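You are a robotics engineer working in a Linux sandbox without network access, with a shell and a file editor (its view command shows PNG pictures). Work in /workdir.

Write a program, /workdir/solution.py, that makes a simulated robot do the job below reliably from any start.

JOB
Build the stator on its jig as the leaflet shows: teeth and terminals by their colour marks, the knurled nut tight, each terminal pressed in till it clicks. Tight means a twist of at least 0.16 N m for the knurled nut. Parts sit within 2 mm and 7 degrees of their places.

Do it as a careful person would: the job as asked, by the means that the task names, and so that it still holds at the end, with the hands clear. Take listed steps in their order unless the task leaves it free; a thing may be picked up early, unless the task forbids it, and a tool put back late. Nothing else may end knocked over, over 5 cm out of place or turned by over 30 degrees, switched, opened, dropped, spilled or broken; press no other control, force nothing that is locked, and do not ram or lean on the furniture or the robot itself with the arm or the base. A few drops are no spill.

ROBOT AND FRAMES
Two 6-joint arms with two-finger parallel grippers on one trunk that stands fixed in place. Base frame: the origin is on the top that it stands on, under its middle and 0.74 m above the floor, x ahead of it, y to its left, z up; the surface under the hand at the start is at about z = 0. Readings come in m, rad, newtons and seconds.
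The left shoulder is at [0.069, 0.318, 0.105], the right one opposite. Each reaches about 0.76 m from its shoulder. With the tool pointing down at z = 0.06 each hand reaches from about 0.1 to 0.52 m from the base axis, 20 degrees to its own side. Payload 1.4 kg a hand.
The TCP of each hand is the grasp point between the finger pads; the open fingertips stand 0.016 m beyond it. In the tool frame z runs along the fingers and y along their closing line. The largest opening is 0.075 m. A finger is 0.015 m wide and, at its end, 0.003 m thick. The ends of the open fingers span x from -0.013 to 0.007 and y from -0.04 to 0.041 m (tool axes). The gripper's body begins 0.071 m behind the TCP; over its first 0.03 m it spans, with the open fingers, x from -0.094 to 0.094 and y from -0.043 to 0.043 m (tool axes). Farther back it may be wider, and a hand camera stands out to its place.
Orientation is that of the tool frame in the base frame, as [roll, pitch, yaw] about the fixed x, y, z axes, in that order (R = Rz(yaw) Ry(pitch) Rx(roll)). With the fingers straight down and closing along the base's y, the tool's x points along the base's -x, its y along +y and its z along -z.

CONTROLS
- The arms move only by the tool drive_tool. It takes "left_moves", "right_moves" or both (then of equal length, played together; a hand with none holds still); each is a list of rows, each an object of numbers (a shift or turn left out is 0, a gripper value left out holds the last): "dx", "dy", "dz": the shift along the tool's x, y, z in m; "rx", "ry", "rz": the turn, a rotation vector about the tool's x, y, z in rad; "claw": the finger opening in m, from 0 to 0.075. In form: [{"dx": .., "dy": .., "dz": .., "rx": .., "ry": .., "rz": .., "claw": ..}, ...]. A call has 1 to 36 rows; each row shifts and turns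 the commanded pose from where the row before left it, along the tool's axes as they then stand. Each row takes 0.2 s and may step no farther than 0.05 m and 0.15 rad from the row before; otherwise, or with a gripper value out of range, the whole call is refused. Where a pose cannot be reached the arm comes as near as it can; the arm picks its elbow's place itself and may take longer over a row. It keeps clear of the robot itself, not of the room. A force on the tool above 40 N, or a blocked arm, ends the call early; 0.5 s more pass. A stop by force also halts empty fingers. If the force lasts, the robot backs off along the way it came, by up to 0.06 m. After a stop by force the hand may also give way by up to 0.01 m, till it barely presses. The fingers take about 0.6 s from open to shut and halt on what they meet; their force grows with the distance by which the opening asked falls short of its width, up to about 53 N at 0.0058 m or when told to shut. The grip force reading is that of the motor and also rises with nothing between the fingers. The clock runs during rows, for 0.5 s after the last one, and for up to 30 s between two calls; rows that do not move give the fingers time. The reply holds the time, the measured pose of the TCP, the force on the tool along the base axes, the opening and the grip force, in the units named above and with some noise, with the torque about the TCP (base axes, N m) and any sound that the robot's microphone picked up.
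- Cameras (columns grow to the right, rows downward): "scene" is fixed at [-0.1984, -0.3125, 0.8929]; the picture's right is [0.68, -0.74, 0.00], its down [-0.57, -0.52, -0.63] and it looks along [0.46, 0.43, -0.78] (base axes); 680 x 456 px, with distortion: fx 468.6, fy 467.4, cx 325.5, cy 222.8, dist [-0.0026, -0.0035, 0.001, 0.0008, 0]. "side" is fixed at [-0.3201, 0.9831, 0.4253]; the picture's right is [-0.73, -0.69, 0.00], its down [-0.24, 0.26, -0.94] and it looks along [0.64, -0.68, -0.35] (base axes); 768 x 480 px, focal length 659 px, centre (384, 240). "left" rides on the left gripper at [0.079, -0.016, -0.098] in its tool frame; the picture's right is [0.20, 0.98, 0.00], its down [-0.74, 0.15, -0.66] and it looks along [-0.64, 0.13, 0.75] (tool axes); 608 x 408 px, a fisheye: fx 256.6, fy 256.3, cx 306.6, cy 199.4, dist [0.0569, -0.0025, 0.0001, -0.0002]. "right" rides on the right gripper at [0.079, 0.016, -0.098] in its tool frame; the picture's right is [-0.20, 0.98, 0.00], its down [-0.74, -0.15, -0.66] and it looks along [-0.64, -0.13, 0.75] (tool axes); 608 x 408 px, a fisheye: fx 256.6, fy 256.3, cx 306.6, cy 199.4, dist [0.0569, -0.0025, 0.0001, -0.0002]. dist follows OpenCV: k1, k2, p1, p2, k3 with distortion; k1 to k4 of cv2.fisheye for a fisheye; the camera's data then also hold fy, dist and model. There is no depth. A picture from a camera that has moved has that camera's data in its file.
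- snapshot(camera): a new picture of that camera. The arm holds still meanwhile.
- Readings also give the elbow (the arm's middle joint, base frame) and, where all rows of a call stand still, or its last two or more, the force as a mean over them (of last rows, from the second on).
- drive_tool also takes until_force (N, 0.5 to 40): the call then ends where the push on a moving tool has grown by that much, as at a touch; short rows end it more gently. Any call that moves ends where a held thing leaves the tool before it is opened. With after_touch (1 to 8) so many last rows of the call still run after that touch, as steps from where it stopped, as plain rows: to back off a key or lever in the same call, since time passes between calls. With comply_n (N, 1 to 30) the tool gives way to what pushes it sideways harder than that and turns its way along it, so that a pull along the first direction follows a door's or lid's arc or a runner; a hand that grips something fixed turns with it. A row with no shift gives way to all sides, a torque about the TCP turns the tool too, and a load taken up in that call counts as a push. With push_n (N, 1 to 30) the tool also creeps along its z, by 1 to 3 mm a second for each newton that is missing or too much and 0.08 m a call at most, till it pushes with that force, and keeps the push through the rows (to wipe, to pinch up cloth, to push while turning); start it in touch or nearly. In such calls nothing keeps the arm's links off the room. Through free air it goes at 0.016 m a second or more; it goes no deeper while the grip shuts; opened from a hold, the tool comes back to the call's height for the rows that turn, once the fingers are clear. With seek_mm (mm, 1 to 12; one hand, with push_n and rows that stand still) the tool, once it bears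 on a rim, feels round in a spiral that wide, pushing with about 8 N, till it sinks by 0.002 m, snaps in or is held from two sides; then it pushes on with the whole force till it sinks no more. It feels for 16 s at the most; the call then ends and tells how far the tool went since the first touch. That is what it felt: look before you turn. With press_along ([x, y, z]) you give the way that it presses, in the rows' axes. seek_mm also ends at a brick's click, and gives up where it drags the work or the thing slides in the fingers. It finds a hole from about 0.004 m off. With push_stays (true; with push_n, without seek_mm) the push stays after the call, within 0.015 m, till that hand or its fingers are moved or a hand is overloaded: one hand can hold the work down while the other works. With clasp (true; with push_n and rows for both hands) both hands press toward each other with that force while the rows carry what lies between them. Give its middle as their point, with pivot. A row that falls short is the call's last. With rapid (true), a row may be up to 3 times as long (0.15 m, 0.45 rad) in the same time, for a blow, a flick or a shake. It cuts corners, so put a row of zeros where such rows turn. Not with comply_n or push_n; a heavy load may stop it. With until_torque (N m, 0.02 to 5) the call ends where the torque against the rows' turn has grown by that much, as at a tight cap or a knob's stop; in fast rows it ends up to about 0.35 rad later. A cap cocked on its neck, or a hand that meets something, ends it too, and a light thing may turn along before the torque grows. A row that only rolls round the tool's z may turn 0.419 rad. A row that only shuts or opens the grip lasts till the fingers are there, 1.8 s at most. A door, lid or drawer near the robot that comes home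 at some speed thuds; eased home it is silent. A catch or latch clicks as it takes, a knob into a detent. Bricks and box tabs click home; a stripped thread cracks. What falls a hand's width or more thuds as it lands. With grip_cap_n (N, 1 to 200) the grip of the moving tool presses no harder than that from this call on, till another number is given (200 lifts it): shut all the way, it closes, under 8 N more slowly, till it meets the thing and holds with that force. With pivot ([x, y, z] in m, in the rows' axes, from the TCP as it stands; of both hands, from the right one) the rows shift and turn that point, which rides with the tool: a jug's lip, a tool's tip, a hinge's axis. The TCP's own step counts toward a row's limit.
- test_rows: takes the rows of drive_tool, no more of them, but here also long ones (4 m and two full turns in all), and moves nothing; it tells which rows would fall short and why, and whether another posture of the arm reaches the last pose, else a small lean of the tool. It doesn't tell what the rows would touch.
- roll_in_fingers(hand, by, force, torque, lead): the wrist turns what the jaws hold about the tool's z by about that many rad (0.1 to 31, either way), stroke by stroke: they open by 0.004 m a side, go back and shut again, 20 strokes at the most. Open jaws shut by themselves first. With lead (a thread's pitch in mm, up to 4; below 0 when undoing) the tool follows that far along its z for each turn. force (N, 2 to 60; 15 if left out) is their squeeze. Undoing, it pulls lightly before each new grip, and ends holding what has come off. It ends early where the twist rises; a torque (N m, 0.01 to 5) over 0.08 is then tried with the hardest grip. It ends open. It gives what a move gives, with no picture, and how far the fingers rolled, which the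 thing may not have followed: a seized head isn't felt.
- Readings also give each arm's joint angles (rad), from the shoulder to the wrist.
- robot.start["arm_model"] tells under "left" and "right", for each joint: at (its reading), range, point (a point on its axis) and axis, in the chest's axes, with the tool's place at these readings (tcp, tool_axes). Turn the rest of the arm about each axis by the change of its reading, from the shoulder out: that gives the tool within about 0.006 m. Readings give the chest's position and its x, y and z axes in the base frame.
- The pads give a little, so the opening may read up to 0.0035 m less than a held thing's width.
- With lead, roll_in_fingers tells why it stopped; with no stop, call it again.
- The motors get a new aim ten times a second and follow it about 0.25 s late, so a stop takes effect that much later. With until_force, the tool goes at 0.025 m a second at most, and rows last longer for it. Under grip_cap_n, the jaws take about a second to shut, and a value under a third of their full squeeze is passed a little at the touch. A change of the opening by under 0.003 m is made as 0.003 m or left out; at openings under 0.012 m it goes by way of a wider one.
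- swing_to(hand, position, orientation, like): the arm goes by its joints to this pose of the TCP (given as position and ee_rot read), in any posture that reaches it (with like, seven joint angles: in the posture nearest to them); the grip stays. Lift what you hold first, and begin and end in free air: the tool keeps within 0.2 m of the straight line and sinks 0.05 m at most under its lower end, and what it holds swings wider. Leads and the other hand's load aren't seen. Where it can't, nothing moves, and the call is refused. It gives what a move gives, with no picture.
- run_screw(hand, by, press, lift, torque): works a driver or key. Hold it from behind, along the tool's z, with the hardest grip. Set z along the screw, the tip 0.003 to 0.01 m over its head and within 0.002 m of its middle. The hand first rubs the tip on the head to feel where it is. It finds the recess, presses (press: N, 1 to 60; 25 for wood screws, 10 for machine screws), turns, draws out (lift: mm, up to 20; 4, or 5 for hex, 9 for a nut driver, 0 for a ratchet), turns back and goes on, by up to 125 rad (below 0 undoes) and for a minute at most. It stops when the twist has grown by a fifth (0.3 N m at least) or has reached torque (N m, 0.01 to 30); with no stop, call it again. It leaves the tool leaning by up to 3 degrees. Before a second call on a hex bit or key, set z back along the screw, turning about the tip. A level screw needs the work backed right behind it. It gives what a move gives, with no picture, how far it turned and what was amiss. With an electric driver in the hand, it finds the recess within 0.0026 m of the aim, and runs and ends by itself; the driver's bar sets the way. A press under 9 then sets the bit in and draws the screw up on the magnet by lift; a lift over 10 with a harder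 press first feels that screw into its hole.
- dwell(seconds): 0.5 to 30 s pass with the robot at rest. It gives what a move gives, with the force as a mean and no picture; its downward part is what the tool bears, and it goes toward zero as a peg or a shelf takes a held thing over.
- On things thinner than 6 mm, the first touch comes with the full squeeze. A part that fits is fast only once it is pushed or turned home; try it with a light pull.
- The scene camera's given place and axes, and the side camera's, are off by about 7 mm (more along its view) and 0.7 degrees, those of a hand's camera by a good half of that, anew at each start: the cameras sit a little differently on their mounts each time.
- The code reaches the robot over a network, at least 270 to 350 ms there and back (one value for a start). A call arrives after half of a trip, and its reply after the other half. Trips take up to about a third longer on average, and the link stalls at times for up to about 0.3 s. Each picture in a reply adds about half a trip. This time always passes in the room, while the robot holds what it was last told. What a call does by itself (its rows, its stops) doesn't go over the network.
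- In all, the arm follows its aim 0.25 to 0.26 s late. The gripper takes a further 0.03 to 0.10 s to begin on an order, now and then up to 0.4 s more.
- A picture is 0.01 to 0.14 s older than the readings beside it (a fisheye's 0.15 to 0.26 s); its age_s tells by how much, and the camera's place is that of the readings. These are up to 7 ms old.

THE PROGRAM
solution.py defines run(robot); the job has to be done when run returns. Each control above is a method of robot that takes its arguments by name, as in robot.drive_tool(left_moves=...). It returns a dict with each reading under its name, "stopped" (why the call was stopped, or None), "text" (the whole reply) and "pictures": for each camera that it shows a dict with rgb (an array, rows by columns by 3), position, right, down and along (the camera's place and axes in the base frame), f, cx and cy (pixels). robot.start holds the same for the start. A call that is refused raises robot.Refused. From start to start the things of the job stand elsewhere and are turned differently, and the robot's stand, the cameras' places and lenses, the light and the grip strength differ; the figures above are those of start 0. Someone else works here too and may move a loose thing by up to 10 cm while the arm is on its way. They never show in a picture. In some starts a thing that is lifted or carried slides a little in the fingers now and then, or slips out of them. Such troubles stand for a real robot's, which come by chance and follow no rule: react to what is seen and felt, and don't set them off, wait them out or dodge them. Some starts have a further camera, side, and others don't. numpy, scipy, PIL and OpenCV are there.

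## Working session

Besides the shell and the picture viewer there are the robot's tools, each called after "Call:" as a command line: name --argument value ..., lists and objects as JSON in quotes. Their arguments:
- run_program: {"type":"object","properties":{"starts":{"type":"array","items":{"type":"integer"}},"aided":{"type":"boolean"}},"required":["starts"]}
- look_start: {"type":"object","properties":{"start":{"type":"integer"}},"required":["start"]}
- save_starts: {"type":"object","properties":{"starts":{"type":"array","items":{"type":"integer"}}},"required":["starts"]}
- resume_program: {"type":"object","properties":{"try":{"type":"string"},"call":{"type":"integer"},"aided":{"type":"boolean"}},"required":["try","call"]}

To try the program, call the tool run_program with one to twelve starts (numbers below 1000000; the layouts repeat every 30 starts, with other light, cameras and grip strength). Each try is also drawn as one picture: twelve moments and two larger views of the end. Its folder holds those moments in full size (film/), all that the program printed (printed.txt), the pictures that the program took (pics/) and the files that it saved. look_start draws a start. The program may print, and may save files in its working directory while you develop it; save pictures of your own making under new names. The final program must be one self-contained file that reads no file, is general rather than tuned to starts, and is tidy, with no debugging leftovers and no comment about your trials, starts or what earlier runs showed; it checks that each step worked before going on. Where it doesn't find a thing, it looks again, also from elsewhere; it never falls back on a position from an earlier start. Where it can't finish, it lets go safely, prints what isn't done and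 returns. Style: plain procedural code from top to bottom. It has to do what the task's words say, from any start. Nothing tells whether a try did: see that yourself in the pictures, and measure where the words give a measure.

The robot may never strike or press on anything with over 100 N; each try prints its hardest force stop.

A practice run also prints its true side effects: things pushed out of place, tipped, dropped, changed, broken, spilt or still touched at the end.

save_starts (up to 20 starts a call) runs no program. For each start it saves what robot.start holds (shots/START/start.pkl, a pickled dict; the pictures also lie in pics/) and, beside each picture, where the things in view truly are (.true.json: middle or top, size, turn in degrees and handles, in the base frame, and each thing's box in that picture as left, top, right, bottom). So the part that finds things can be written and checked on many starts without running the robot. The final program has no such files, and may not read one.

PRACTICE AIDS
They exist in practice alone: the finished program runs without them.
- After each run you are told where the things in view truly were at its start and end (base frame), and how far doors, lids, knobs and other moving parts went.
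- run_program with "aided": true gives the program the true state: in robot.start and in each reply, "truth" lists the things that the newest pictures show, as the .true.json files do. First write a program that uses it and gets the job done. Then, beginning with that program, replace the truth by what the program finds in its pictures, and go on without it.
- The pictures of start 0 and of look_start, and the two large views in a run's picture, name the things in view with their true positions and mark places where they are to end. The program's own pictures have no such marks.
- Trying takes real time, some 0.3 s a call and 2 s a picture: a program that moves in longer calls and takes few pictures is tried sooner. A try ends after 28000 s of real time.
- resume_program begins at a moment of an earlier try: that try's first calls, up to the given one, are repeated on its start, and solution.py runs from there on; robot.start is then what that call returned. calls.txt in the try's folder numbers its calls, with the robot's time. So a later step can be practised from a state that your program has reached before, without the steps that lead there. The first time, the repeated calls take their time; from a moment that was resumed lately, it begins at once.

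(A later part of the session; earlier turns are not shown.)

```bash
cd /workdir && cat src/d_calibration.py src/e_finding.py | head -290
```

```text
# ---------------------------------------------------------------- the jig, and the arms' errors measured on it

JIG_TOP = 0.024
POCKET_ANGLES = np.radians(15 + 30 * np.arange(12))
MARK_COLOURS = np.array([YELLOW, BLUE, BLUE, RED, RED, YELLOW] * 2)
MARKS = 0.065 * np.c_[np.cos(POCKET_ANGLES), np.sin(POCKET_ANGLES), np.zeros(12)] + [0, 0, JIG_TOP + 0.4 * MM]
TIP = [(6.7, 0, 15.7), (6.7, 2.8, 15.7), (-4.1, 0, 15.7), (-4.1, 2.8, 15.7), (-31.4, 0, -14), (-31.4, 2.8, -14), (7, 0, -14), (7, 7.8, -14)]
ROOT = [(8, 0, -14), (8, 8, -14), (-32, 0, -14), (-32, 4, -14), (8, 0, -62), (8, 24, -48), (8, 24, -62), (-75, 0, -55), (-75, 20, -55)]


def fingers(opening, parts=(TIP, ROOT)):
    return [(np.array(part) * [1, s, 1] + [0, s * opening / MM / 2, 0], DARK) for part in parts for s in (1, -1)]


def open_pixels(hand, opening):
    """1 where the camera looks past its own gripper."""
    mask = np.zeros((408, 608), np.uint8)
    cv2.circle(mask, (round(LENS['cx']), round(LENS['cy'])), 296, 1, -1)
    mask[:2], mask[:, :2], mask[:, -2:], mask[292:] = 0, 0, 0, 0
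    for corners, _ in fingers(opening):
        points = np.concatenate([corners + (np.roll(corners, k, 0) - corners) * share for k in range(1, 5) for share in (0, 0.5)])
        cv2.fillConvexPoly(mask, cv2.convexHull(project(apply(inv(mount(hand)), points * MM)).round().astype(np.int32)), 0)
    return cv2.erode(mask, np.ones((5, 5), np.uint8)).astype(np.float32)


def develop(view):
    """Bring a picture up to date with the calibration: true camera pose, colour balance, mask."""
    view['tool'] = tool_pose(view['hand'], view['joints'])
    view['camera'] = view['tool'] @ mount(view['hand'])
    view['image'] = view['rgb'].astype(np.float32) * WHITE[view['hand']]
    view['open'] = open_pixels(view['hand'], view['opening'])
    view['free'] = view['open']
    view.pop('likeness', None)
    return view


def make_view(hand, picture, opening):
    LENS.update({key: float(picture[key]) for key in ('f', 'fy', 'cx', 'cy')}, dist=[float(k) for k in picture['dist']])
    camera = shift(*picture['position'])
    camera[:3, :3] = Rotation.from_matrix(np.array([picture['right'], picture['down'], picture['along']]).T).as_matrix()
    joints = inverse(hand, camera @ inv(mount(hand, np.zeros(17))))
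    return develop(dict(hand=hand, rgb=picture['rgb'], joints=joints, opening=opening))


def on_plane(view, uv, z):
    eye, rays = view['camera'][:3, 3], unproject(uv) @ view['camera'][:3, :3].T
    return eye + rays * ((z - eye[2]) / np.minimum(rays[..., 2], -1e-3))[..., None]


def colour_spots(image):
    """Small round spots of red, yellow or blue: colour, column, row."""
    r, g, b = np.moveaxis(image, -1, 0) / (image.max(-1) + 15)
    spots = []
    for colour, level in enumerate((r - np.maximum(g, b) - abs(g - b), np.minimum(r, g) - b - abs(r - g) / 2, (b - r) / 2)):
        _, labels, stats, _ = cv2.connectedComponentsWithStats((level > 0.14).astype(np.uint8))
        for label, (x, y, w, h, area) in enumerate(stats):
            if 6 < area < 700 and area > 0.5 * w * h and 1 < x < 606 - w and 1 < y < 406 - h:
                rows, columns = np.mgrid[y - 2:y + h + 2, x - 2:x + w + 2]
                patch = level[rows, columns]
                weight = np.clip(1.6 * patch / np.percentile(patch[labels[rows, columns] == label], 80) - 0.3, 0, 1)
                spots.append((colour, np.average(columns, weights=weight), np.average(rows, weights=weight)))
    return np.array(spots).reshape(-1, 3)


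def find_marks(view):
    """The jig's ring of colour marks in a picture: the jig's pose to the camera, which marks show, and where."""
    spots = colour_spots(view['image'])
    points = on_plane(view, spots[:, 1:], JIG_TOP)
    pairs = (spots[:, :1] == MARK_COLOURS) & (norm(points - view['camera'][:3, 3], axis=1) < 0.7)[:, None]
    if pairs.sum() < 8:
        return None
    guesses = []
    for heading in np.radians([0, -15, 15, -30, 30]):
        middles = (points[:, None] - apply(rz(heading), MARKS))[pairs]
        votes = np.exp(-((middles[:, None] - middles) ** 2).sum(-1) / 0.009 ** 2).sum(1)
        guesses += [(v - abs(heading), shift(*m) @ rz(heading)) for v, m in zip(votes, middles)]
    for _, guess in sorted(guesses, key=lambda g: -g[0])[:12:3]:
        jig = inv(view['camera']) @ guess
        scale = LENS['f'] / norm(jig[:3, 3])
        for tolerance in (0.013 * scale, 0.007 * scale, 2.0, 0.7):
            gaps = norm(project(apply(jig, MARKS))[:, None] - spots[:, 1:], axis=2) + 1e3 * (MARK_COLOURS[:, None] != spots[:, 0])
            shown, uv = gaps.min(1) < tolerance, spots[gaps.argmin(1), 1:]
            if shown.sum() < (5 if tolerance > 2 else 8):
                break
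            step = least_squares(lambda x: np.r_[(project(apply(jig @ twist(x), MARKS)) - uv)[shown].ravel(), x[3:] * tolerance],
                                 np.zeros(6), loss='soft_l1', f_scale=0.1 * tolerance)
            jig = jig @ twist(step.x)
        else:
            if (view['camera'] @ jig)[2, 2] > 0.98 and np.std(step.fun) < 0.16:
                return dict(jig=jig, shown=shown, uv=uv)
    return None


def measure_fingertips(hand, views):
    """Where the tool frame lies to the camera, from the outline of the open fingers."""
    camera = mount(hand, np.zeros(17))
    rows, columns = np.mgrid[:408, :608]
    tips = (unproject(np.dstack([columns, rows])) @ camera[:3, :3].T @ [0.090, 0, 0.072] > 0).astype(np.float32)
    backlit = np.sort([v['image'] for v in views], axis=0)[-2]
    view = dict(camera=camera, image=backlit, open=tips)
    pose, support = fit(shape(fingers(views[0]['opening'], [TIP])), np.eye(4), [view], [0.003, 0.003, 0.006, 0.005, 0.005, 0.008], camera)
    return inv(camera) @ pose, support


def calibrate(views, tools):
    """Find both arms' errors and the jig's pose from the pictures of its marks."""
    seen = {hand: [v for v in views if v['hand'] == hand and v.get('marks')] for hand in SIDE}
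    firmness = np.r_[[10, 15, 20, 6, 8, 8], [60] * 3, [50] * 3, [60] * 3, [30, 20]]
    pads = np.array([[0, 0.0375, 0.01], [0, -0.0375, 0.01]])

    def misfit(x):
        jig, parts = shift(x[0], x[1]) @ rz(x[2]), []
        for hand, error in zip(SIDE, x[3:].reshape(2, -1)):
            parts += [error * firmness, 3000 * (apply(inv(mount(hand, error)), pads) - apply(tools[hand], pads))]
            if seen[hand]:
                cameras = tool_pose(hand, np.array([v['joints'] for v in seen[hand]]), error) @ mount(hand, error)
                gaps = project(apply(inv(cameras) @ jig, MARKS)) - [v['marks']['uv'] for v in seen[hand]]
                parts.append(gaps[np.array([v['marks']['shown'] for v in seen[hand]])])
        return np.concatenate([p.ravel() for p in parts])

    guesses = np.array([v['camera'] @ v['marks']['jig'] for hand in SIDE for v in seen[hand]])
    first = np.r_[np.median(guesses[:, :2, 3], axis=0), np.median(np.arctan2(guesses[:, 1, 0], guesses[:, 0, 0])), np.zeros(34)]
    result = least_squares(misfit, first, loss='soft_l1', max_nfev=25)
    ERROR.update(zip(SIDE, result.x[3:].reshape(2, -1)))
    return shift(*result.x[:2]) @ rz(result.x[2]), float(np.sqrt(np.mean(result.fun ** 2)))


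def balance_colours(views, jig):
    """Scale each camera's colours so that the table comes out a neutral grey."""
    table = apply(jig, grid(np.linspace(-0.15, 0.18, 20), np.linspace(-0.5, 0.5, 50), [0.0]))
    for hand in SIDE:
        shades = []
        for view in views:
            if view['hand'] == hand:
                uv = pixels(view, table)
                shades.append(sample(view['rgb'], uv)[sample(view['open'], uv) > 0.99])
        WHITE[hand] = (140 / np.median(np.concatenate(shades), axis=0)).astype(np.float32)


# ---------------------------------------------------------------- finding the things

def lying(roll, height, pitch=0.0, anchor=0.03):
    """A long part on its side, turned by roll about its length, with the point at anchor along it over the origin."""
    return shift(z=height) @ ry(np.pi / 2 - pitch) @ rz(roll) @ shift(z=-anchor)


UPRIGHT = np.eye(4)[None]
TOOTH_SIDES = [(0.0, 0.0127), (np.pi, 0.0087), (1.84, 0.0094), (-1.84, 0.0094)]
FALLEN_TOOTH = np.array([lying(roll, height + abs(np.sin(pitch)) * (anchor if pitch > 0 else 0.06 - anchor), pitch, anchor)
                         for roll, height in TOOTH_SIDES for pitch in (0, 0.3, -0.3) for anchor in (0.005, 0.055)])
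FALLEN_TERMINAL = lying(0, 0.006, anchor=0.019)
HOLSTERED_TERMINAL = shift(z=-0.008)    # standing in a hole of the holder

# how each kind may rest, its turns to try, what gives it away (a spot of its paint or round rims: height, radius), and the least proof
FLAT_SIGNS = [
    dict(kind='tray', rests=UPRIGHT, turns=around(36)[:18], spot=(0.012, 0.06), paint=DARK, unsure=0.008, guesses=4, proof=(0.5, 0.2), sure=1.0),
    dict(kind='holder', rests=UPRIGHT, turns=around(36)[:18], spot=(0.015, 0.035), paint=PAPER, unsure=0.012, guesses=3, proof=(0.5, 0.2), sure=0.85)]
PART_SIGNS = [
    dict(kind='board', rests=UPRIGHT, turns=around(36), spot=(0.002, 0.065), paint=GREEN, unsure=0.006, proof=(0.5, 0.1)),
    dict(kind='sleeve', rests=UPRIGHT, turns=around(72)[:36], rims=[(0.03, 0.0527), (0.03, 0.059), (0, 0.059)], proof=(0.5, 0.1)),
    dict(kind='tooth', rests=UPRIGHT, turns=around(24), spot=(0.057, 0.007), guesses=5, proof=(0.55, 0.18)),
    dict(kind='nut', rests=UPRIGHT, turns=np.zeros(1), spot=(0.018, 0.012), paint=BRASS, proof=(0.6, 0.2)),
    dict(kind='tooth', rests=FALLEN_TOOTH, turns=around(36), spot=(0.012, 0.007), guesses=8, proof=(0.55, 0.22)),
    dict(kind='terminal', rests=HOLSTERED_TERMINAL[None], turns=np.zeros(1), spot=(0.026, 0.007), on=0.015, proof=(0.6, 0.22), sure=0.85),
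    dict(kind='terminal', rests=FALLEN_TERMINAL[None], turns=around(24), spot=(0.006, 0.007), proof=(0.6, 0.22), sure=0.85),
    dict(kind='tooth', rests=FALLEN_TOOTH, turns=around(36), spot=(0.03, 0.007), guesses=8, proof=(0.55, 0.22)),
    dict(kind='terminal', rests=FALLEN_TERMINAL[None], turns=around(24), spot=(0.023, 0.007), proof=(0.6, 0.22), sure=0.85),
    dict(kind='mandrel', rests=UPRIGHT, turns=np.zeros(1), rims=[(0.051, 0.029), (0, 0.029)], proof=(0.2, 0.15))]
TELLING = np.array([3, 3, 3, 1.5, 1.5, 1, 0.5, 1, 0.1, 1], np.float32)
FLAT = ('tray', 'holder')
CELL = 0.002
SURE = 0.62
TABLE = (0.34, 0.59)    # how far the table is searched, ahead of and beside the jig


def likeness(view):
    """For each material, how much each pixel looks like it (0 to 255)."""
    if 'likeness' not in view:
        image = cv2.GaussianBlur(view['image'], (0, 0), 0.7)
        chroma, level = (image @ np.array([1, np.exp(2j * np.pi / 3), np.exp(-2j * np.pi / 3)], np.complex64)), image.max(2)
        vivid = np.clip((np.abs(chroma) / (level + 20) - 0.1) / 0.18, 0, 1)
        layers = [vivid * np.exp(-(np.angle(chroma * np.exp(-1j * np.radians(hue), dtype=np.complex64)) / np.radians(width)) ** 4)
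                  for hue, width in ((0, 13), (47, 12), (220, 35), (20, 17), (36, 11), (140, 40))]
        layers += [(1 - vivid) * np.clip((level - edge) / span, 0, 1) for edge, span in ((135, -45), (100, -30), (60, 30), (170, 25))]
        view['likeness'] = (255 * np.array(layers)).astype(np.uint8)
    return view['likeness']


def agreement(model, poses, views, mask='open'):
    """For each pose, how well the colours in the pictures match the model's, and how many pixels of it show."""
    matched, shown = np.zeros((2, len(poses)))
    for view in views:
        T = (inv(view['camera']) @ poses).astype(np.float32)
        toward = -np.einsum('nji,nj->ni', T[:, :3, :3], apply(T, model['middle'][None])[:, 0])
        column, row = np.moveaxis(np.clip(project(apply(T, model['dots'].astype(np.float32))) + 0.5, 0, (607, 407)).astype(int), -1, 0)
        weight = model['shows'][(toward @ SIGHT_LINES.T).argmax(1)] * TELLING[model['paint']] * view[mask][row, column]
        weight *= LENS['f'] ** 2 / (toward ** 2).sum(1, keepdims=True)
        matched += (weight * likeness(view)[model['paint'], row, column]).sum(1) / 255
        shown += weight.sum(1)
    return matched / (shown + 20), shown


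def from_above(views, cells, z, layer):
    """The mean over the pictures of some layer, laid on a level plane; near pictures count most."""
    total, weights = 0, 2.0
    for view in views:
        points = np.dstack([cells, np.full(cells.shape[:2], z)]).astype(np.float32)
        if (z, cells.shape) not in view['planes']:
            view['planes'][z, cells.shape] = project(apply(inv(view['camera']).astype(np.float32), points)).astype(np.float32)
        uv = view['planes'][z, cells.shape]
        distance = ((points - view['camera'][:3, 3].astype(np.float32)) ** 2).sum(2)
        weight = cv2.erode(cv2.remap(view['free'], uv, None, cv2.INTER_NEAREST), None) * (distance < 0.3) / distance
        total, weights = total + weight * layer(view, uv), weights + weight
    return total / weights


def slopes(view, uv):
    """Edges as complex numbers that turn twice as fast as they do, so that light-to-dark counts like dark-to-light."""
    grey = cv2.remap(view['image'][..., 1].copy(), uv, None, cv2.INTER_LINEAR)
    slope = cv2.Sobel(grey, -1, 0, 1) + 1j * cv2.Sobel(grey, -1, 1, 0)
    return slope ** 2 / (np.abs(slope) ** 2 + 30 ** 2)


def hints(sign, colour, views, cells):
    """Places where a thing of this kind may be, the likeliest first."""
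    if 'rims' in sign:
        offsets = np.tensordot([1, 1j], np.mgrid[-32:33, -32:33], 1) * CELL
        cue = 0
        for z, radius in sign['rims']:
            rim = np.exp(-((np.abs(offsets) - radius) / (1.3 * CELL)) ** 2)
            rim, edges = rim * np.exp(2j * np.angle(offsets)) / rim.sum(), from_above(views, cells, z, slopes)
            cue = cue + cv2.filter2D(edges.real, -1, rim.real) + cv2.filter2D(edges.imag, -1, rim.imag)
    else:
        (z, radius), cells = sign['spot'], cells[::2, ::2]
        paint = sign.get('paint', colour)
        cue = from_above(views, cells, z, lambda view, uv: cv2.remap(likeness(view)[paint], uv, None, cv2.INTER_LINEAR) / np.float32(255))
        cue, wide = cv2.GaussianBlur(cue, (0, 0), radius / CELL / 4), int(2.2 * radius / CELL + 3)
        cue = cue - cv2.dilate(cv2.erode(cue, np.ones((wide, wide))), np.ones((wide + 8, wide + 8)))
    peaks = (cue >= cv2.dilate(cue, np.ones((5, 5)))) & (cue > 0.04)
    return cells[peaks][np.argsort(-cue[peaks])]


def best_views(views, point, count, mask='open'):
    """The nearest pictures that show a point."""
    patch = point + grid([-0.012, 0.012], [-0.012, 0.012], [0.0])
    showing = [v for v in views if sample(v[mask], pixels(v, patch)).sum() > 2.5 and norm(v['camera'][:3, 3] - point) < 0.6]
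    return sorted(showing, key=lambda v: norm(v['camera'][:3, 3] - point))[:count]


def middle(thing):
    return apply(thing['pose'], thing['model']['middle'])


def gain(model, poses, views):
    """How many pixels each pose explains, less those that speak against it."""
    share, shown = agreement(model, poses, views, 'free')
    return (share - 0.3) * (shown if model['hull'].max() < 0.065 and model['hull'][:, 2].max() > 0.025 else shown > 0)


def polish(model, pose, views, spread):
    """Improve a pose's gain by a narrowing random search."""
    rng, pivot = np.random.default_rng(0), shift(*apply(pose, model['middle']))
    best = np.zeros((1, 6))
    for size in (1.0, 0.7, 0.35):
        tries = np.r_[best, best[rng.integers(len(best), size=100)] + size * rng.standard_normal((100, 6)) * spread]
        poses = pivot @ twist(tries.T) @ inv(pivot) @ pose
        gains = gain(model, poses, views)
        best = tries[np.argsort(-gains)[:5]]
    return poses[gains.argmax()]


def neighbours(thing, reach=0.14):
    return [(t['model'], t['pose']) for t in THINGS if t is not thing and t['pose'] is not None and norm(middle(t) - middle(thing)) < reach]


def is_upright(pose):
    return pose[2, 2] > 0.95


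def rivals(thing, views, thorough):
    """Other poses in which a thing looks much the same: turned round, end for end, or on another of its sides."""
    model, pose = thing['model'], thing['pose']
    about = pose @ shift(*model['middle'] * [1, 1, 1.1 if thing['kind'] == 'terminal' else 1])
    if is_upright(pose):
        turned = about @ rz(around(36)) @ inv(about) @ pose
        shares = agreement(model, turned, views)[0]
        return unlike(turned, shares * (shares > shares[0] - 0.05) * np.r_[9, np.ones(35)], 2 if thing['kind'] in ('tooth', 'board') else 1, model)[1:]
    if thing['sure'] or thing['kind'] != 'tooth' or not thorough:
        return [] if thing['sure'] else [about @ rx(np.pi) @ inv(about) @ pose]
    centre, heading, pitch = apply(pose, np.array([0, 0, 0.03])), np.arctan2(pose[1, 2], pose[0, 2]), np.arcsin(pose[2, 2])
```

```bash
cd /workdir && cat src/d_calibration.py src/e_finding.py | tail -n +291
```

```text
    places = [(way, shift(*centre[:2]) @ rz(heading + (way < 0) * np.pi)) for way in (1, -1)]
    flat = [place @ lying(roll, ground(centre[:2]) + height) for _, place in places for roll, height in TOOTH_SIDES]
    return flat + [place @ lying(roll, centre[2], way * pitch) for way, place in places for roll, _ in TOOTH_SIDES if abs(pitch) > 0.08]


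def settle(thing, views, unsure=0.003, thorough=False):
    """Fit a resting thing, and its rivals, to the pictures. Gives the share of its borders and of its colours that match."""
    model, others = thing['model'], neighbours(thing)
    lean = 0.004 if is_upright(thing['pose']) else 0.06 if thing['kind'] == 'tooth' else 0.01
    spread = [unsure, unsure, 0.7 * unsure if thorough or lean > 0.05 else 0.0008, lean, lean, 0.1]
    fits = [fit(model, thing['pose'], views, spread, others=others)]
    fits += [fit(model, pose, views, spread, others=others) for pose in rivals(dict(thing, pose=fits[0][0]), views, thorough)]
    shares = agreement(model, np.array([pose for pose, _ in fits]), views, 'free')[0]
    if thorough and len(fits) > 1: dbg('rivals', np.round([f[1] for f in fits], 2), shares.round(2))
    (thing['pose'], support), share = max(zip(fits, shares), key=lambda f: f[0][1] + 0.4 * f[1])
    return support, share


def blot(views, model, pose):
    """Mark the pixels that a known thing covers."""
    for view in views:
        if np.linalg.solve(view['camera'], pose[:, 3])[2] > 0:
            for corners in model['corners']:
                hull = cv2.convexHull(pixels(view, apply(pose, corners)).round().astype(np.int32))
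                cv2.fillConvexPoly(view['free'], hull, 0)
                cv2.polylines(view['free'], [hull], True, 0, 2)


def find_things(views, centre, half):
    """Search a patch of the table, in these pictures, for every thing whose place isn't known."""
    axes = [np.arange(c - h, c + h, CELL) for c, h in zip(centre, half)]
    cells = grid(*axes).reshape(len(axes[0]), -1, 2)
    for view in views:
        view.update(free=view['open'].copy(), planes={})
    blot(views, MARK_SPOTS, JIG['pose'])
    for thing in THINGS:
        if thing['pose'] is not None and thing['kind'] not in FLAT:
            blot(views, thing['model'], thing['pose'])
    for signs in (FLAT_SIGNS, PART_SIGNS):
        doubtful = []
        for sign in signs:
            for colour in (None, RED, YELLOW, BLUE):
                if missing(sign['kind'], colour):
                    doubtful += follow_hints(sign, colour, hints(sign, colour, views, cells), views)
        for finding in sorted(doubtful, key=lambda finding: -finding['merit']):
            accept(finding, views)
    for view in views:
        view['planes'] = {}


def unlike(poses, scores, count, model):
    """The best few poses that differ clearly from one another."""
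    chosen, corners = [], apply(poses, model['hull'] - model['middle'])
    while len(chosen) < count and scores.max(initial=0) > 0:
        chosen.append(poses[scores.argmax()])
        scores = scores * (norm(corners - corners[scores.argmax()], axis=2).mean(1) > 0.009)
    return chosen


def has_room(thing):
    points = apply(thing['pose'], thing['model']['outer'])
    others = [other for other in surroundings() if (thing['kind'], other.get('kind')) != ('terminal', 'holder')]
    return min(gap_to(others, points[None])[0], points[:, 2].min()) > -0.004


def best_pose_at(sign, thing, place, views):
    """The thing in its likeliest pose at a hinted place, with that pose's merit: 0 if the pictures don't bear it out."""
    model, near = thing['model'], best_views(views, place, 5, 'free')
    lean = 0.1 if len(sign['rests']) > 1 else 0.0
    spread = np.array([sign.get('unsure', 0.003)] * 2 + [lean / 50, lean, lean, 0.15])
    base = 0.0 if sign['kind'] in FLAT else sign.get('on') or ground(place[:2])
    turns = compose(rz(sign['turns']), sign['rests'])
    poses = shift(*place[:2], base) @ turns
    if not lean:
        first = polish(model, poses[gain(model, poses, near[:4]).argmax()], near[:4], spread)
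        poses = np.r_[poses, shift(*(apply(first, model['middle']) - apply(turns, model['middle'][None])[:, 0])[:, :2].T, base) @ turns]
    guesses = np.array([polish(model, pose, near[:4], spread)
                        for pose in unlike(poses, gain(model, poses, near[:4]), sign.get('guesses', 1), model)]).reshape(-1, 4, 4)
    gains = gain(model, guesses, near) * (agreement(model, guesses, near, 'free')[0] > 0.9 * sign['proof'][0])
    best = dict(thing, merit=0.0)
    for pose in unlike(guesses, gains * (gains > 0.55 * gains.max(initial=0)), 4, model):
        guess = dict(thing, pose=pose)
        support, share = settle(guess, near, sign.get('unsure', 0.003))
        TRACE.append((thing['name'], middle(guess), share, support, has_room(guess), len(near), np.degrees(np.arctan2(*guess['pose'][[1, 0], 0]))))
        if share > sign['proof'][0] and support > sign['proof'][1] and has_room(guess) and support + 0.4 * share > best['merit']:
            best = dict(guess, merit=support + 0.4 * share)
    return best


def ground(xy):
    """The height of the table, or of the flat thing on it, at a point."""
    flats = [JIG] + [t for t in THINGS if t['kind'] in FLAT and t['pose'] is not None]
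    return max(0.0, *(1 - first_hit(t['model'], apply(inv(t['pose']), np.r_[xy, 1.0]), -t['pose'][2:3, :3])[1][0] for t in flats))


def missing(kind, colour):
    return [t for t in THINGS if t['pose'] is None and (t['kind'], t['colour']) == (kind, colour)]


def accept(finding, views):
    """Give a missing thing the pose that was found, if there is still room for it."""
    for thing in missing(finding['kind'], finding['colour'])[:1]:
        if finding['merit'] and has_room(finding):
            thing['pose'], thing['merit'] = finding['pose'], finding['merit']
            blot(views if thing['kind'] not in FLAT else [], thing['model'], thing['pose'])


def follow_hints(sign, colour, places, views):
    """Look for the missing things of one kind at these places. Sure findings are accepted at once, doubtful ones given back."""
    height, doubtful = (sign.get('rims') or [sign.get('spot')])[0][0], []
    places = [np.r_[xy, max(height, ground(xy) + 0.005)] for xy in places[:40]]
    for place in [p for p in places if gap_to(FIXTURES, p[None, None])[0] > 0][:3 * len(missing(sign['kind'], colour)) + 5]:
        for thing in missing(sign['kind'], colour)[:1]:
            doubtful.append(best_pose_at(sign, thing, place, views))
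            if doubtful[-1]['merit'] > sign.get('sure', SURE):
                accept(doubtful.pop(), views)
    return doubtful


def find_leaflet(views, jig):
    """The leaflet stands behind the jig and leans back: its pose, from its white lower edge."""
    xs, ys = np.arange(0.38, 0.66, 0.003), jig[1, 3] + np.arange(-0.4, 0.4, 0.003)
    cells = grid(xs, ys).reshape(len(xs), -1, 2)
    for view in views:
        view.update(free=view['open'], planes={})
    white = from_above(views, cells, 0.004, lambda view, uv: cv2.remap(likeness(view)[PAPER], uv, None, cv2.INTER_LINEAR) / 255)
    tries = grid(np.arange(0.42, 0.6, 0.003), jig[1, 3] + np.arange(-0.15, 0.15, 0.006), np.radians(np.arange(-16, 17, 2)))
    poses = shift(tries[:, 0], tries[:, 1]) @ rz(tries[:, 2])
    sheet = grid([0.004, 0.01], np.linspace(-0.205, 0.205, 30), [0.0])
    beside = np.r_[sheet * [-1, 1, 1], np.tile(grid([0.004, 0.01], [-0.225, -0.218, 0.218, 0.225], [0.0]), (2, 1))]
    inside, outside = (sample(white, ((apply(poses, p)[..., :2] - cells[0, 0]) / 0.003)[..., ::-1]).sum(1) for p in (sheet, beside))
    return poses[(inside - outside).argmax()] if (inside - outside).max() > 15 else None


def list_things():
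    def add(kind, colour, model, count=1):
        name = kind if colour is None else f'{COLOUR_NAMES[colour]} {kind}'
        THINGS.extend(dict(name=name, kind=kind, colour=colour, model=model, pose=None, near=None, merit=0.0, shunned=[],
                           sure=False, fitted=False, tight=False, trued=False, turned=0.0) for _ in range(count))

    for colour in (RED, YELLOW, BLUE):
        add('tooth', colour, tooth(colour), 4)
        add('terminal', colour, terminal(colour))
    for kind, model in (('sleeve', sleeve()), ('mandrel', mandrel()), ('board', board()), ('nut', nut())):
        add(kind, None, model)
    add('tray', None, part([(box(-54.5, 54.5, 68.6, 0, 12), DARK)], 3 * MM), 2)
    add('holder', None, part([(box(-20, 20, 55, 0, 15), PAPER)], 2 * MM))


SPOTS = [(rod(4.5, 24, 24.4, x / MM, y / MM, 16), colour) for (x, y, _), colour in zip(MARKS, MARK_COLOURS)]
MARK_SPOTS = shape(SPOTS)
JIG = dict(model=shape([(box(-84, 84, 84, 0, 10), STEEL), (rod(72, 10, 24, sides=48), METAL)], 3 * MM), pose=None)
LEAFLET = dict(model=shape([([(x, y, z) for x, z in ((0, 0), (95, 305), (200, 0)) for y in (-216, 216)], PAPER)], 10 * MM), pose=None)
TRACE = []
```

```bash
cd /workdir && cat src/f_motion.py src/g_survey.py
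```

```text
# ---------------------------------------------------------------- keeping clear

THINGS = []       # the parts of the job
FIXTURES = []     # what else stands on the table
ARM = {hand: dict(opening=0.075, holds=None, grip=None, sag=np.zeros(6), way=np.zeros(6), push=0.0) for hand in SIDE}
FINGER = shape(fingers(0.0, [TIP])[:1], 4 * MM), shape(fingers(0.0, [ROOT])[:1], 9 * MM)
FINGER_BALLS = np.concatenate([np.c_[points, np.full(len(points), radius)] for part, radius in zip(FINGER, (0, 2 * MM))
                               for points in (part['edges'][:, 0], part['skin'], part['corners'][0])])
PALM_BALLS = np.r_[grid([-0.08, -0.046, -0.012], [-0.028, 0, 0.028], [-0.075], [0.023]),
                   [[-0.044, 0, -0.12, 0.036], [0.035, 0, -0.125, 0.02], [0.082, 0.016, -0.112, 0.02], [0.082, -0.016, -0.112, 0.02]]]


def body(solids, pose):
    return dict(model=shape(solids, 10 * MM), pose=pose)


def hand_balls(opening, rough=False):
    finger = FINGER_BALLS[::6] + [0, 0, 0, 3 * MM] if rough else FINGER_BALLS
    finger = finger + [0, opening / 2, 0, 0]
    return np.r_[finger, finger * [1, -1, 1, 1], PALM_BALLS]


def true_links(hand, q):
    return [foot_error(hand, ERROR[hand]) @ frame for frame in links(hand, q + ERROR[hand][:6])]


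def link_balls(frames):
    """Balls along the upper arm (the first five), the forearm and the wrist."""
    shoulder, elbow, pitch, wrist, _ = frames
    points = [apply(shoulder, grid([0], [0], np.linspace(0, 0.264, 5))), apply(elbow, grid(np.linspace(0.06, 0.2, 3), [0], [0.05])),
              apply(pitch, grid([0], [0], [0, -0.04])), apply(wrist, np.zeros((1, 3)))]
    return np.concatenate(points, -2), np.r_[[0.04] * 8, 0.048, 0.048, 0.045]


def gap_to(bodies, points, radii=0.0, enough=0.03):
    """For each set of balls (sets x balls x 3), its least distance from the bodies."""
    radii = np.broadcast_to(radii, points.shape[:2])
    gap = np.full(points.shape[:2], enough)
    low, high = (points - radii[..., None]).min((0, 1)) - enough, (points + radii[..., None]).max((0, 1)) + enough
    for other in bodies:
        corners = apply(other['pose'], np.concatenate(other['model']['corners']))
        if (corners.min(0) > high).any() or (corners.max(0) < low).any():
            continue
        near = np.maximum(corners.min(0) - points, points - corners.max(0)).max(-1) < np.minimum(gap + radii, radii + enough)
        planes = other['model']['planes']
        depth = apply(inv(other['pose']), points[near]) @ planes[..., :3].reshape(-1, 3).T + planes[..., 3].ravel()
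        gap[near] = np.minimum(gap[near], depth.reshape(-1, *planes.shape[:2]).max(2).min(1) - radii[near])
    return gap.min(1)


def surroundings(*without):
    held = [arm['holds'] for arm in ARM.values()]
    return FIXTURES + [t for t in THINGS if t['pose'] is not None and not any(t is other for other in (*held, *without))]


def clearance(hand, q, opening, bodies, load=None, rough=False, floor=0.0):
    """For each posture, how near the arm, the hand and its load come to the bodies, the table and the arm itself."""
    frames, balls = true_links(hand, q), hand_balls(opening, rough)
    arm, arm_radii = link_balls(frames)
    if load is not None:
        balls = np.r_[np.c_[load, np.zeros(len(load))], balls]
    points, radii = np.concatenate([apply(frames[-1], balls[:, :3]), arm[:, 5:]], 1), np.r_[balls[:, 3], arm_radii[5:]]
    palm = slice(-len(PALM_BALLS) - 6, -6)
    own = norm(points[:, palm, None] - arm[:, None, :5], axis=-1) - radii[palm, None] - arm_radii[:5]
    return np.min([gap_to(bodies, points, radii), (points[..., 2] - radii).min(1) - floor, own.min((1, 2))], axis=0)


def other_hand(hand):
    return 'left' if hand == 'right' else 'right'


def gap_between_arms(hand, q):
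    sets = []
    for name, joints in ((hand, q), (other_hand(hand), ARM[other_hand(hand)]['aim'][None])):
        frames = true_links(name, joints)
        arm, radii = link_balls(frames)
        tool = apply(frames[-1], np.array([[-0.04, 0, -0.07], [0.08, 0, -0.1], [0, 0, 0.01]]))
        sets.append((np.concatenate([arm, tool], 1), np.r_[radii, 0.08, 0.03, 0.06]))
    (mine, my_radii), (theirs, their_radii) = sets
    return (norm(mine[:, :, None] - theirs[0], axis=-1) - my_radii[:, None] - their_radii).min((1, 2))


def load_points(hand):
    thing = ARM[hand]['holds']
    return None if thing is None else apply(ARM[hand]['grip'], thing['model']['outer'])


# ---------------------------------------------------------------- moving

ROW_KEYS = ('dx', 'dy', 'dz', 'rx', 'ry', 'rz')
OVER_TEETH, OVER_ALL = 0.072, 0.13
CRUISE = dict(height=OVER_ALL)    # the hands travel above things that may have been moved or not seen yet
FRICTION = np.array([2.4, 4.8, 3.4, 2.5, 2.3, 2.2]) / 1000    # the angle by which each moving joint trails its aim
STIFFNESS = np.array([80, 80, 80, 10, 10, 10])    # of the joints, in N m per rad
SOUNDS = []


class Mishap(Exception):
    """A step went otherwise than planned and has to be planned anew."""


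def read_joints(reply, hand):
    T = shift(*reply[hand + '_position'])
    T[:3, :3] = Rotation.from_euler('xyz', reply[hand + '_ee_rot']).as_matrix()
    return inverse(hand, T)


def note(reply, hand, guided=False):
    """Take in a reply. After a stop, or a move that the robot guided itself, its command is only roughly known."""
    arm = ARM[hand]
    arm.update(joints=read_joints(reply, hand), width=reply[hand + '_grip_width'], reply=reply)
    SOUNDS.append(reply.get('heard') or '')
    if guided or reply.get('stopped') or 'out of reach' in reply.get('text', ''):
        arm.update(aim=arm['joints'], sent=arm['joints'], push=0.0, adrift=True)
    if arm['holds'] and arm['opening'] == 0 and arm['width'] < 3 * MM:
        thing, arm['holds'] = arm['holds'], None
        thing.update(pose=None, near=here(hand)[:3, 3], sure=False)
        raise Mishap(f"the {thing['name']} has slipped out of the fingers")
    return reply


def here(hand):
    return tool_pose(hand, ARM[hand]['joints'])


def send(robot, hand, rows, **options):
    for first in range(0, len(rows), 36):
        try:
            reply = note(robot.drive_tool(**{hand + '_moves': rows[first:first + 36]}, **options), hand)
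        except robot.Refused as refusal:
            note(ARM[hand]['reply'], hand, guided=True)
            raise Mishap(f'a move was refused: {refusal}')
        if reply['stopped']:
            break
    return reply


def drive(robot, hand, postures, opening=None, touching=False, push=0.0, **options):
    """Drive through these postures, one a row, making up for the joints' sag and friction. In free air the sag is measured anew.
    push: how hard the held thing is pressed down meanwhile; it is built up or let off before the move."""
    arm, aims = ARM[hand], [ARM[hand]['sent']]
    ramp = np.linspace(arm['push'], push, 1 + int(np.ceil(abs(push - arm['push']) / 4)))[1:]
    postures = np.clip(np.r_[np.tile(arm['aim'], (len(ramp), 1)), postures], LOW + 0.01, HIGH - 0.01)
    steps = np.diff(np.r_[[arm['joints']], postures], axis=0)
    steps[0] *= np.abs(steps[0]) > 0.0012
    for posture, step, force in zip(postures, steps, np.r_[ramp, np.full(len(postures), push)]):
        arm['way'] = np.clip(arm['way'] + step / 0.0008, -1, 1)
        lead = FRICTION * arm['way'] - arm['sag'] + (force * pressing(hand, posture) if force else 0)
        aims.append(np.clip(posture + lead, LOW + 0.002, HIGH - 0.002))
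    poses = forward(hand, np.array(aims))
    steps_of_tool = untwist(inv(poses[:-1]) @ poses[1:])
    pieces = np.ceil(np.maximum(norm(steps_of_tool[:, :3], axis=1) / 0.049, norm(steps_of_tool[:, 3:], axis=1) / 0.149) + 1e-9).astype(int)
    poses = forward(hand, np.concatenate([aims[:1]] + [np.linspace(a, b, n + (n > 1) + 1)[1:] for a, b, n in zip(aims, aims[1:], pieces)]))
    rows = [dict(zip(ROW_KEYS, map(float, step))) for step in untwist(inv(poses[:-1]) @ poses[1:])] + [dict(dx=0.0)]
    if opening is not None:
        rows[0]['claw'] = arm['opening'] = float(opening)
    arm.update(aim=postures[-1], sent=aims[-1], push=push)
    reply = send(robot, hand, rows, **options)
    SPY.servo.append((hand, touching, arm['holds'] and arm['holds']['kind'], arm['aim'], arm['sent'], arm['joints'], arm['way'], arm['sag'], steps[-3:], np.abs(steps).sum(0)))
    if not touching and not len(ramp):
        arm['sag'] = np.clip(arm['sag'] + (arm['joints'] - arm['aim']) * (1.0 if np.abs(steps).sum() > 0.3 else 0.6), -0.035, 0.035)
    return reply


def pressing(hand, q):
    """How far each joint's command has to lead to press the held thing straight down with one newton."""
    heights = (tool_pose(hand, q + 1e-5 * np.eye(7, 6)) @ ARM[hand]['grip'])[:, 2, 3]
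    return (heights[6] - heights[:6]) / 1e-5 / STIFFNESS


def anchor(robot, hand):
    """Give the robot's command a known pose again."""
    arm = ARM[hand]
    aim = np.clip(arm['joints'] - arm['sag'], LOW + 0.01, HIGH - 0.01)
    T = forward(hand, aim)
    try:
        note(robot.swing_to(hand=hand, position=T[:3, 3].tolist(), orientation=Rotation.from_matrix(T[:3, :3]).as_euler('xyz').tolist(),
                            like=[float(q) for q in arm['reply'][hand + '_joint angles']]), hand)
        arm.update(aim=arm['joints'], sent=aim, adrift=False)
    except robot.Refused:
        pass


def timed(hand, path, speed):
    """Postures along a fine path, a row's time apart, setting off and arriving gently."""
    poses = forward(hand, path)
    steps = untwist(inv(poses[:-1]) @ poses[1:])
    rows = np.maximum(norm(steps[:, :3], axis=1) / (0.2 * speed), norm(steps[:, 3:], axis=1) / min(0.14, 1.2 * speed))
    rows = np.r_[0, np.cumsum(rows + 1e-9)]
    count = int(np.ceil(rows[-1] + 1.2))
    pace = np.minimum(np.minimum(np.arange(count) + 1, count - np.arange(count) - 0.3) / 2, 1)
    while pace.sum() < rows[-1]:
        pace = np.insert(pace, len(pace) // 2, 1)
    return np.stack([np.interp(np.cumsum(pace) / pace.sum() * rows[-1], rows, q) for q in path.T], 1)


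def through(corners, step=0.05):
    """A fine path through these postures, straight in the joints."""
    legs = [np.linspace(a, b, 2 + int(np.abs((b - a) * [1, 1, 1, 0.7, 0.7, 0.4]).max() / step))[1:] for a, b in zip(corners, corners[1:])]
    return np.concatenate([corners[:1]] + legs)


def perches(hand, q):
    """A posture and ever higher ones above it, drawn in and leaning out as far as need be."""
    T, found = forward(hand, q), [q]
    outward = rz(-SIDE[hand] * q[0])
    radius = (inv(foot(hand) @ outward) @ T)[0, 3]
    for rise, pull in ((0.025, 0.0), (0.05, 0.1), (0.08, 0.3), (0.11, 0.6), (0.15, 1.0)):
        place = shift(*T[:3, 3]) @ outward @ shift((0.27 - radius) * pull, 0, rise)
        options = inverse(hand, place @ ry(-np.arange(0, 1.2, 0.06)) @ inv(shift(*T[:3, 3]) @ outward) @ T)
        found += list(options[slack(options) > 0.03][:1])
    return found


def route(hand, goal, opening):
    """The shortest way to a posture that keeps clear of everything, else the widest one."""
    start, bodies, load = ARM[hand]['aim'], surroundings(), load_points(hand)
    ups, downs = perches(hand, start), perches(hand, goal)
    underside = hand_balls(opening, True)[:, :3] if load is None else np.r_[hand_balls(opening, True)[:, :3], load]
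    best = (-np.inf, None)
    for i, j in sorted(grid(range(len(ups)), range(len(downs))).tolist(), key=lambda pair: sum(pair) + 0.3 * max(pair)):
        path = through(np.array([start, ups[i], downs[j], goal]))
        tools = tool_pose(hand, path)
        from_ends, heights = tools[:, None, :3, 3] - tools[[0, -1], :3, 3], apply(tools, underside)[..., 2].min(1)
        margin = 0.2 * (heights + 5 * MM - np.minimum(CRUISE['height'], (heights[[0, -1]] + 0.6 * norm(from_ends[..., :2], axis=2)).min(1))).min()
        if margin > best[0]:
            gaps = np.minimum(clearance(hand, path, opening, bodies, load, True, -0.005), gap_between_arms(hand, path))
            margin = min(margin, (gaps - np.minimum(0.02, (gaps[[0, -1]] + 0.15 * norm(from_ends, axis=2)).min(1) - 2 * MM)).min())
            best = max(best, (margin, path), key=lambda way: way[0])
        if best[0] >= 0:
            break
    return best[1], best[0]


def travel(robot, hand, goal, opening=None, speed=0.22):
    """Go to a posture through free air. False if the arm doesn't get there."""
    for _ in range(3 if np.isfinite(goal).all() else 0):
        if ARM[hand]['adrift']:
            anchor(robot, hand)
        path, margin = route(hand, goal, max(ARM[hand]['opening'], opening or 0))
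        reply = drive(robot, hand, timed(hand, path, speed), opening)
        dbg('   travel', hand, round(margin * 1e3, 1), mm(inv(forward(hand, goal)) @ forward(hand, ARM[hand]['joints'])), (ARM[hand]['sag'] * 1e3).round())
        if reply['stopped']:
            CRUISE['height'] = OVER_ALL
        elif norm((forward(hand, ARM[hand]['joints']) - forward(hand, goal))[:3, 3]) < 0.012:
            return True
    return False


def go_to(robot, hand, pose, opening=None):
    """Travel to a pose of the tool, with the other arm out of the way."""
    park(robot, other_hand(hand))
    if not travel(robot, hand, joints_for(hand, pose), opening):
        raise Mishap(f"the {hand} hand doesn't get to its place")


def glide(robot, hand, *poses, speed=0.08, **options):
    """Move the tool in short straight lines through these true poses."""
    corners = np.array([ARM[hand]['aim']] + [joints_for(hand, T) for T in poses])
    corners = corners[np.isfinite(corners).all(1)]
    path = [corners[:1]]
    for a, b in zip(forward(hand, corners), forward(hand, corners[1:])):
        path.append(inverse(hand, a @ twist(np.outer(untwist(inv(a) @ b), np.linspace(0.1, 1, 10)))))
    path = np.concatenate(path)
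    path = np.clip(path[np.isfinite(path).all(1)], LOW + 0.002, HIGH - 0.002)
    return drive(robot, hand, timed(hand, path, speed) if len(path) > 1 else path, **options)


def home_in(robot, hand, pose, within=0.7 * MM, tries=3, speed=0.05, point=(0.0, 0.0, 0.01)):
    """Move to a pose and correct till a point in the tool frame has come to rest near enough to its place."""
    for _ in range(tries):
        glide(robot, hand, pose, speed=speed)
        miss = apply(here(hand), np.array(point)) - apply(pose, np.array(point))
        dbg('   home', (miss * 1e3).round(1))
        if norm(miss * [1, 1, 0.6]) < within:
            break
    return norm(miss)


def set_opening(robot, hand, opening):
    ARM[hand]['opening'] = opening
    return send(robot, hand, [dict(claw=float(opening)), dict(dx=0.0)])


def look(robot, hand):
    picture = robot.snapshot(camera=hand)['pictures'][hand]
    view = make_view(hand, picture, ARM[hand]['width'])
    ARM[hand]['joints'] = view['joints']
    return view


def posture(hand, heading, radius, height, lean):
    """The tool at a heading (outward is positive) and distance from the arm's foot, leaning out."""
    return inverse(hand, foot(hand) @ rz(heading * SIDE[hand]) @ shift(radius, 0, height) @ ry(-lean) @ DOWN)


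def park(robot, hand):
    goal = posture(hand, 0.9, 0.24, 0.2, 0.3)
    if np.abs(goal - ARM[hand]['aim']).max() > 0.05:
        travel(robot, hand, goal)


# ---------------------------------------------------------------- the survey

SWEEP = [(1.1, 0.16, 0.16, 0.0), (0.3, 0.16, 0.16, 0.0), (-0.45, 0.16, 0.16, 0.0), (-1.2, 0.16, 0.16, 0.0),
         (-1.0, 0.3, 0.21, 0.3), (-0.35, 0.3, 0.21, 0.3), (0.3, 0.3, 0.21, 0.3), (0.95, 0.3, 0.21, 0.3)]


def calibration_postures(hand, jig, count):
    """Postures as unlike one another as can be, from which the hand's camera sees the jig."""
    facing = -SIDE[hand] * np.arctan2(*(inv(foot(hand)) @ jig)[[1, 0], 3])
    q = np.random.default_rng(0).uniform([facing - 0.8, -0.6, 0.5, -0.2, 0.8, -1.9], [facing + 0.8, 1.0, 2.3, 1.46, 2.35, 1.9], (30000, 6))
    tool = forward(hand, q)
    camera = tool @ mount(hand)
    distance = norm(camera[:, :3, 3] - jig[:3, 3], axis=1)
    fair = (camera[:, 2, 3] > 0.5 * distance) & (tool[:, 2, 2] < -0.6) & (tool[:, 2, 3] < 0.3) & (tool[:, 1, 3] * SIDE[hand] > -0.08)
    q, camera, distance = q[fair], camera[fair], distance[fair]
    fair = sample(cv2.erode(open_pixels(hand, 0.075), np.ones((25, 25))), project(apply(inv(camera) @ jig, MARKS))).sum(1) > 10.5
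    q, distance = q[fair], distance[fair]
    fair = clearance(hand, q, 0.075, FIXTURES, rough=True, floor=OVER_ALL - 0.02) > 0.02
    q = q[fair][np.argsort(distance[fair])[:120]]
    chosen = list(q[:1])
    while 0 < len(chosen) < count:
        chosen.append(q[norm((q[:, None] - chosen) * [1, 1, 1, 1, 1.3, 0.5], axis=2).min(1).argmax()])
    return sorted(chosen, key=lambda q: q[5])


def robot_fixtures():
    """The trunk, whose pole leans back, and the arms' feet."""
    trunk = [rod(51, 0, 46, sides=16), box(-36, 36, 36, 46, 64), rod(33, 64, 100, sides=16), np.r_[rod(22, 90, 100, sides=12), rod(22, 440, 450, -120, sides=12)]]
    stand = [box(-42, 28, 101, 0, 4), rod(33, 0, 60, sides=16), lathe([(33, 55), (44, 80), (44, 130)], sides=16)]
    return [body([(corners, DARK) for corners in solids], pose) for solids, pose in ((trunk, np.eye(4)), (stand, foot('left')), (stand, foot('right')))]


def sweep(robot, astray):
    """Pictures of the whole table from both hands, with the jig's marks in them."""
    views = []
    for hand in SIDE:
        park(robot, other_hand(hand))
        for heading, *place in SWEEP:
            travel(robot, hand, posture(hand, heading + astray, *place))
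            views.append(look(robot, hand))
            views[-1]['marks'] = find_marks(views[-1])
    return views


def survey(robot):
    """Find the jig, calibrate the arms on it, and find the things. False if the jig doesn't show."""
    FIXTURES[:] = robot_fixtures() + [body([(box(465, 700, 900, 0, 450), DARK)], np.eye(4))]
    for hand in SIDE:
        note(robot.start, hand, guided=True)
    for hand in SIDE:
        glide(robot, hand, tool_pose(hand, posture(hand, -ARM[hand]['aim'][0], 0.24, 0.19, 0.2)), speed=0.15, opening=0.075)
    views = []
    for astray in (0.0, 0.2, -0.2):
        views += sweep(robot, astray)
        if any(view['marks'] for view in views):
            break
    else:
        return False
    tools = {hand: measure_fingertips(hand, [v for v in views if v['hand'] == hand])[0] for hand in SIDE}
    jig, _ = calibrate(views, tools)
    for hand in SIDE:
        park(robot, other_hand(hand))
        for goal in calibration_postures(hand, jig, 7):
            travel(robot, hand, goal)
            views.append(look(robot, hand))
            views[-1]['marks'] = find_marks(views[-1])
    jig, misfit = calibrate(views, tools)
    dbg('jig', jig[:2, 3], misfit)
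    balance_colours([develop(view) for view in views], jig)
    views = [develop(view) for view in views]
    JIG['pose'], LEAFLET['pose'] = jig, find_leaflet(views, jig)
    FIXTURES[:] = robot_fixtures() + [JIG, FIXTURES[-1] if LEAFLET['pose'] is None else LEAFLET]
    list_things()
    find_things(views, jig[:2, 3], TABLE)
    if any(t['pose'] is None for t in THINGS):
        search(robot, views)
    CRUISE['height'] = OVER_TEETH
    return True
```

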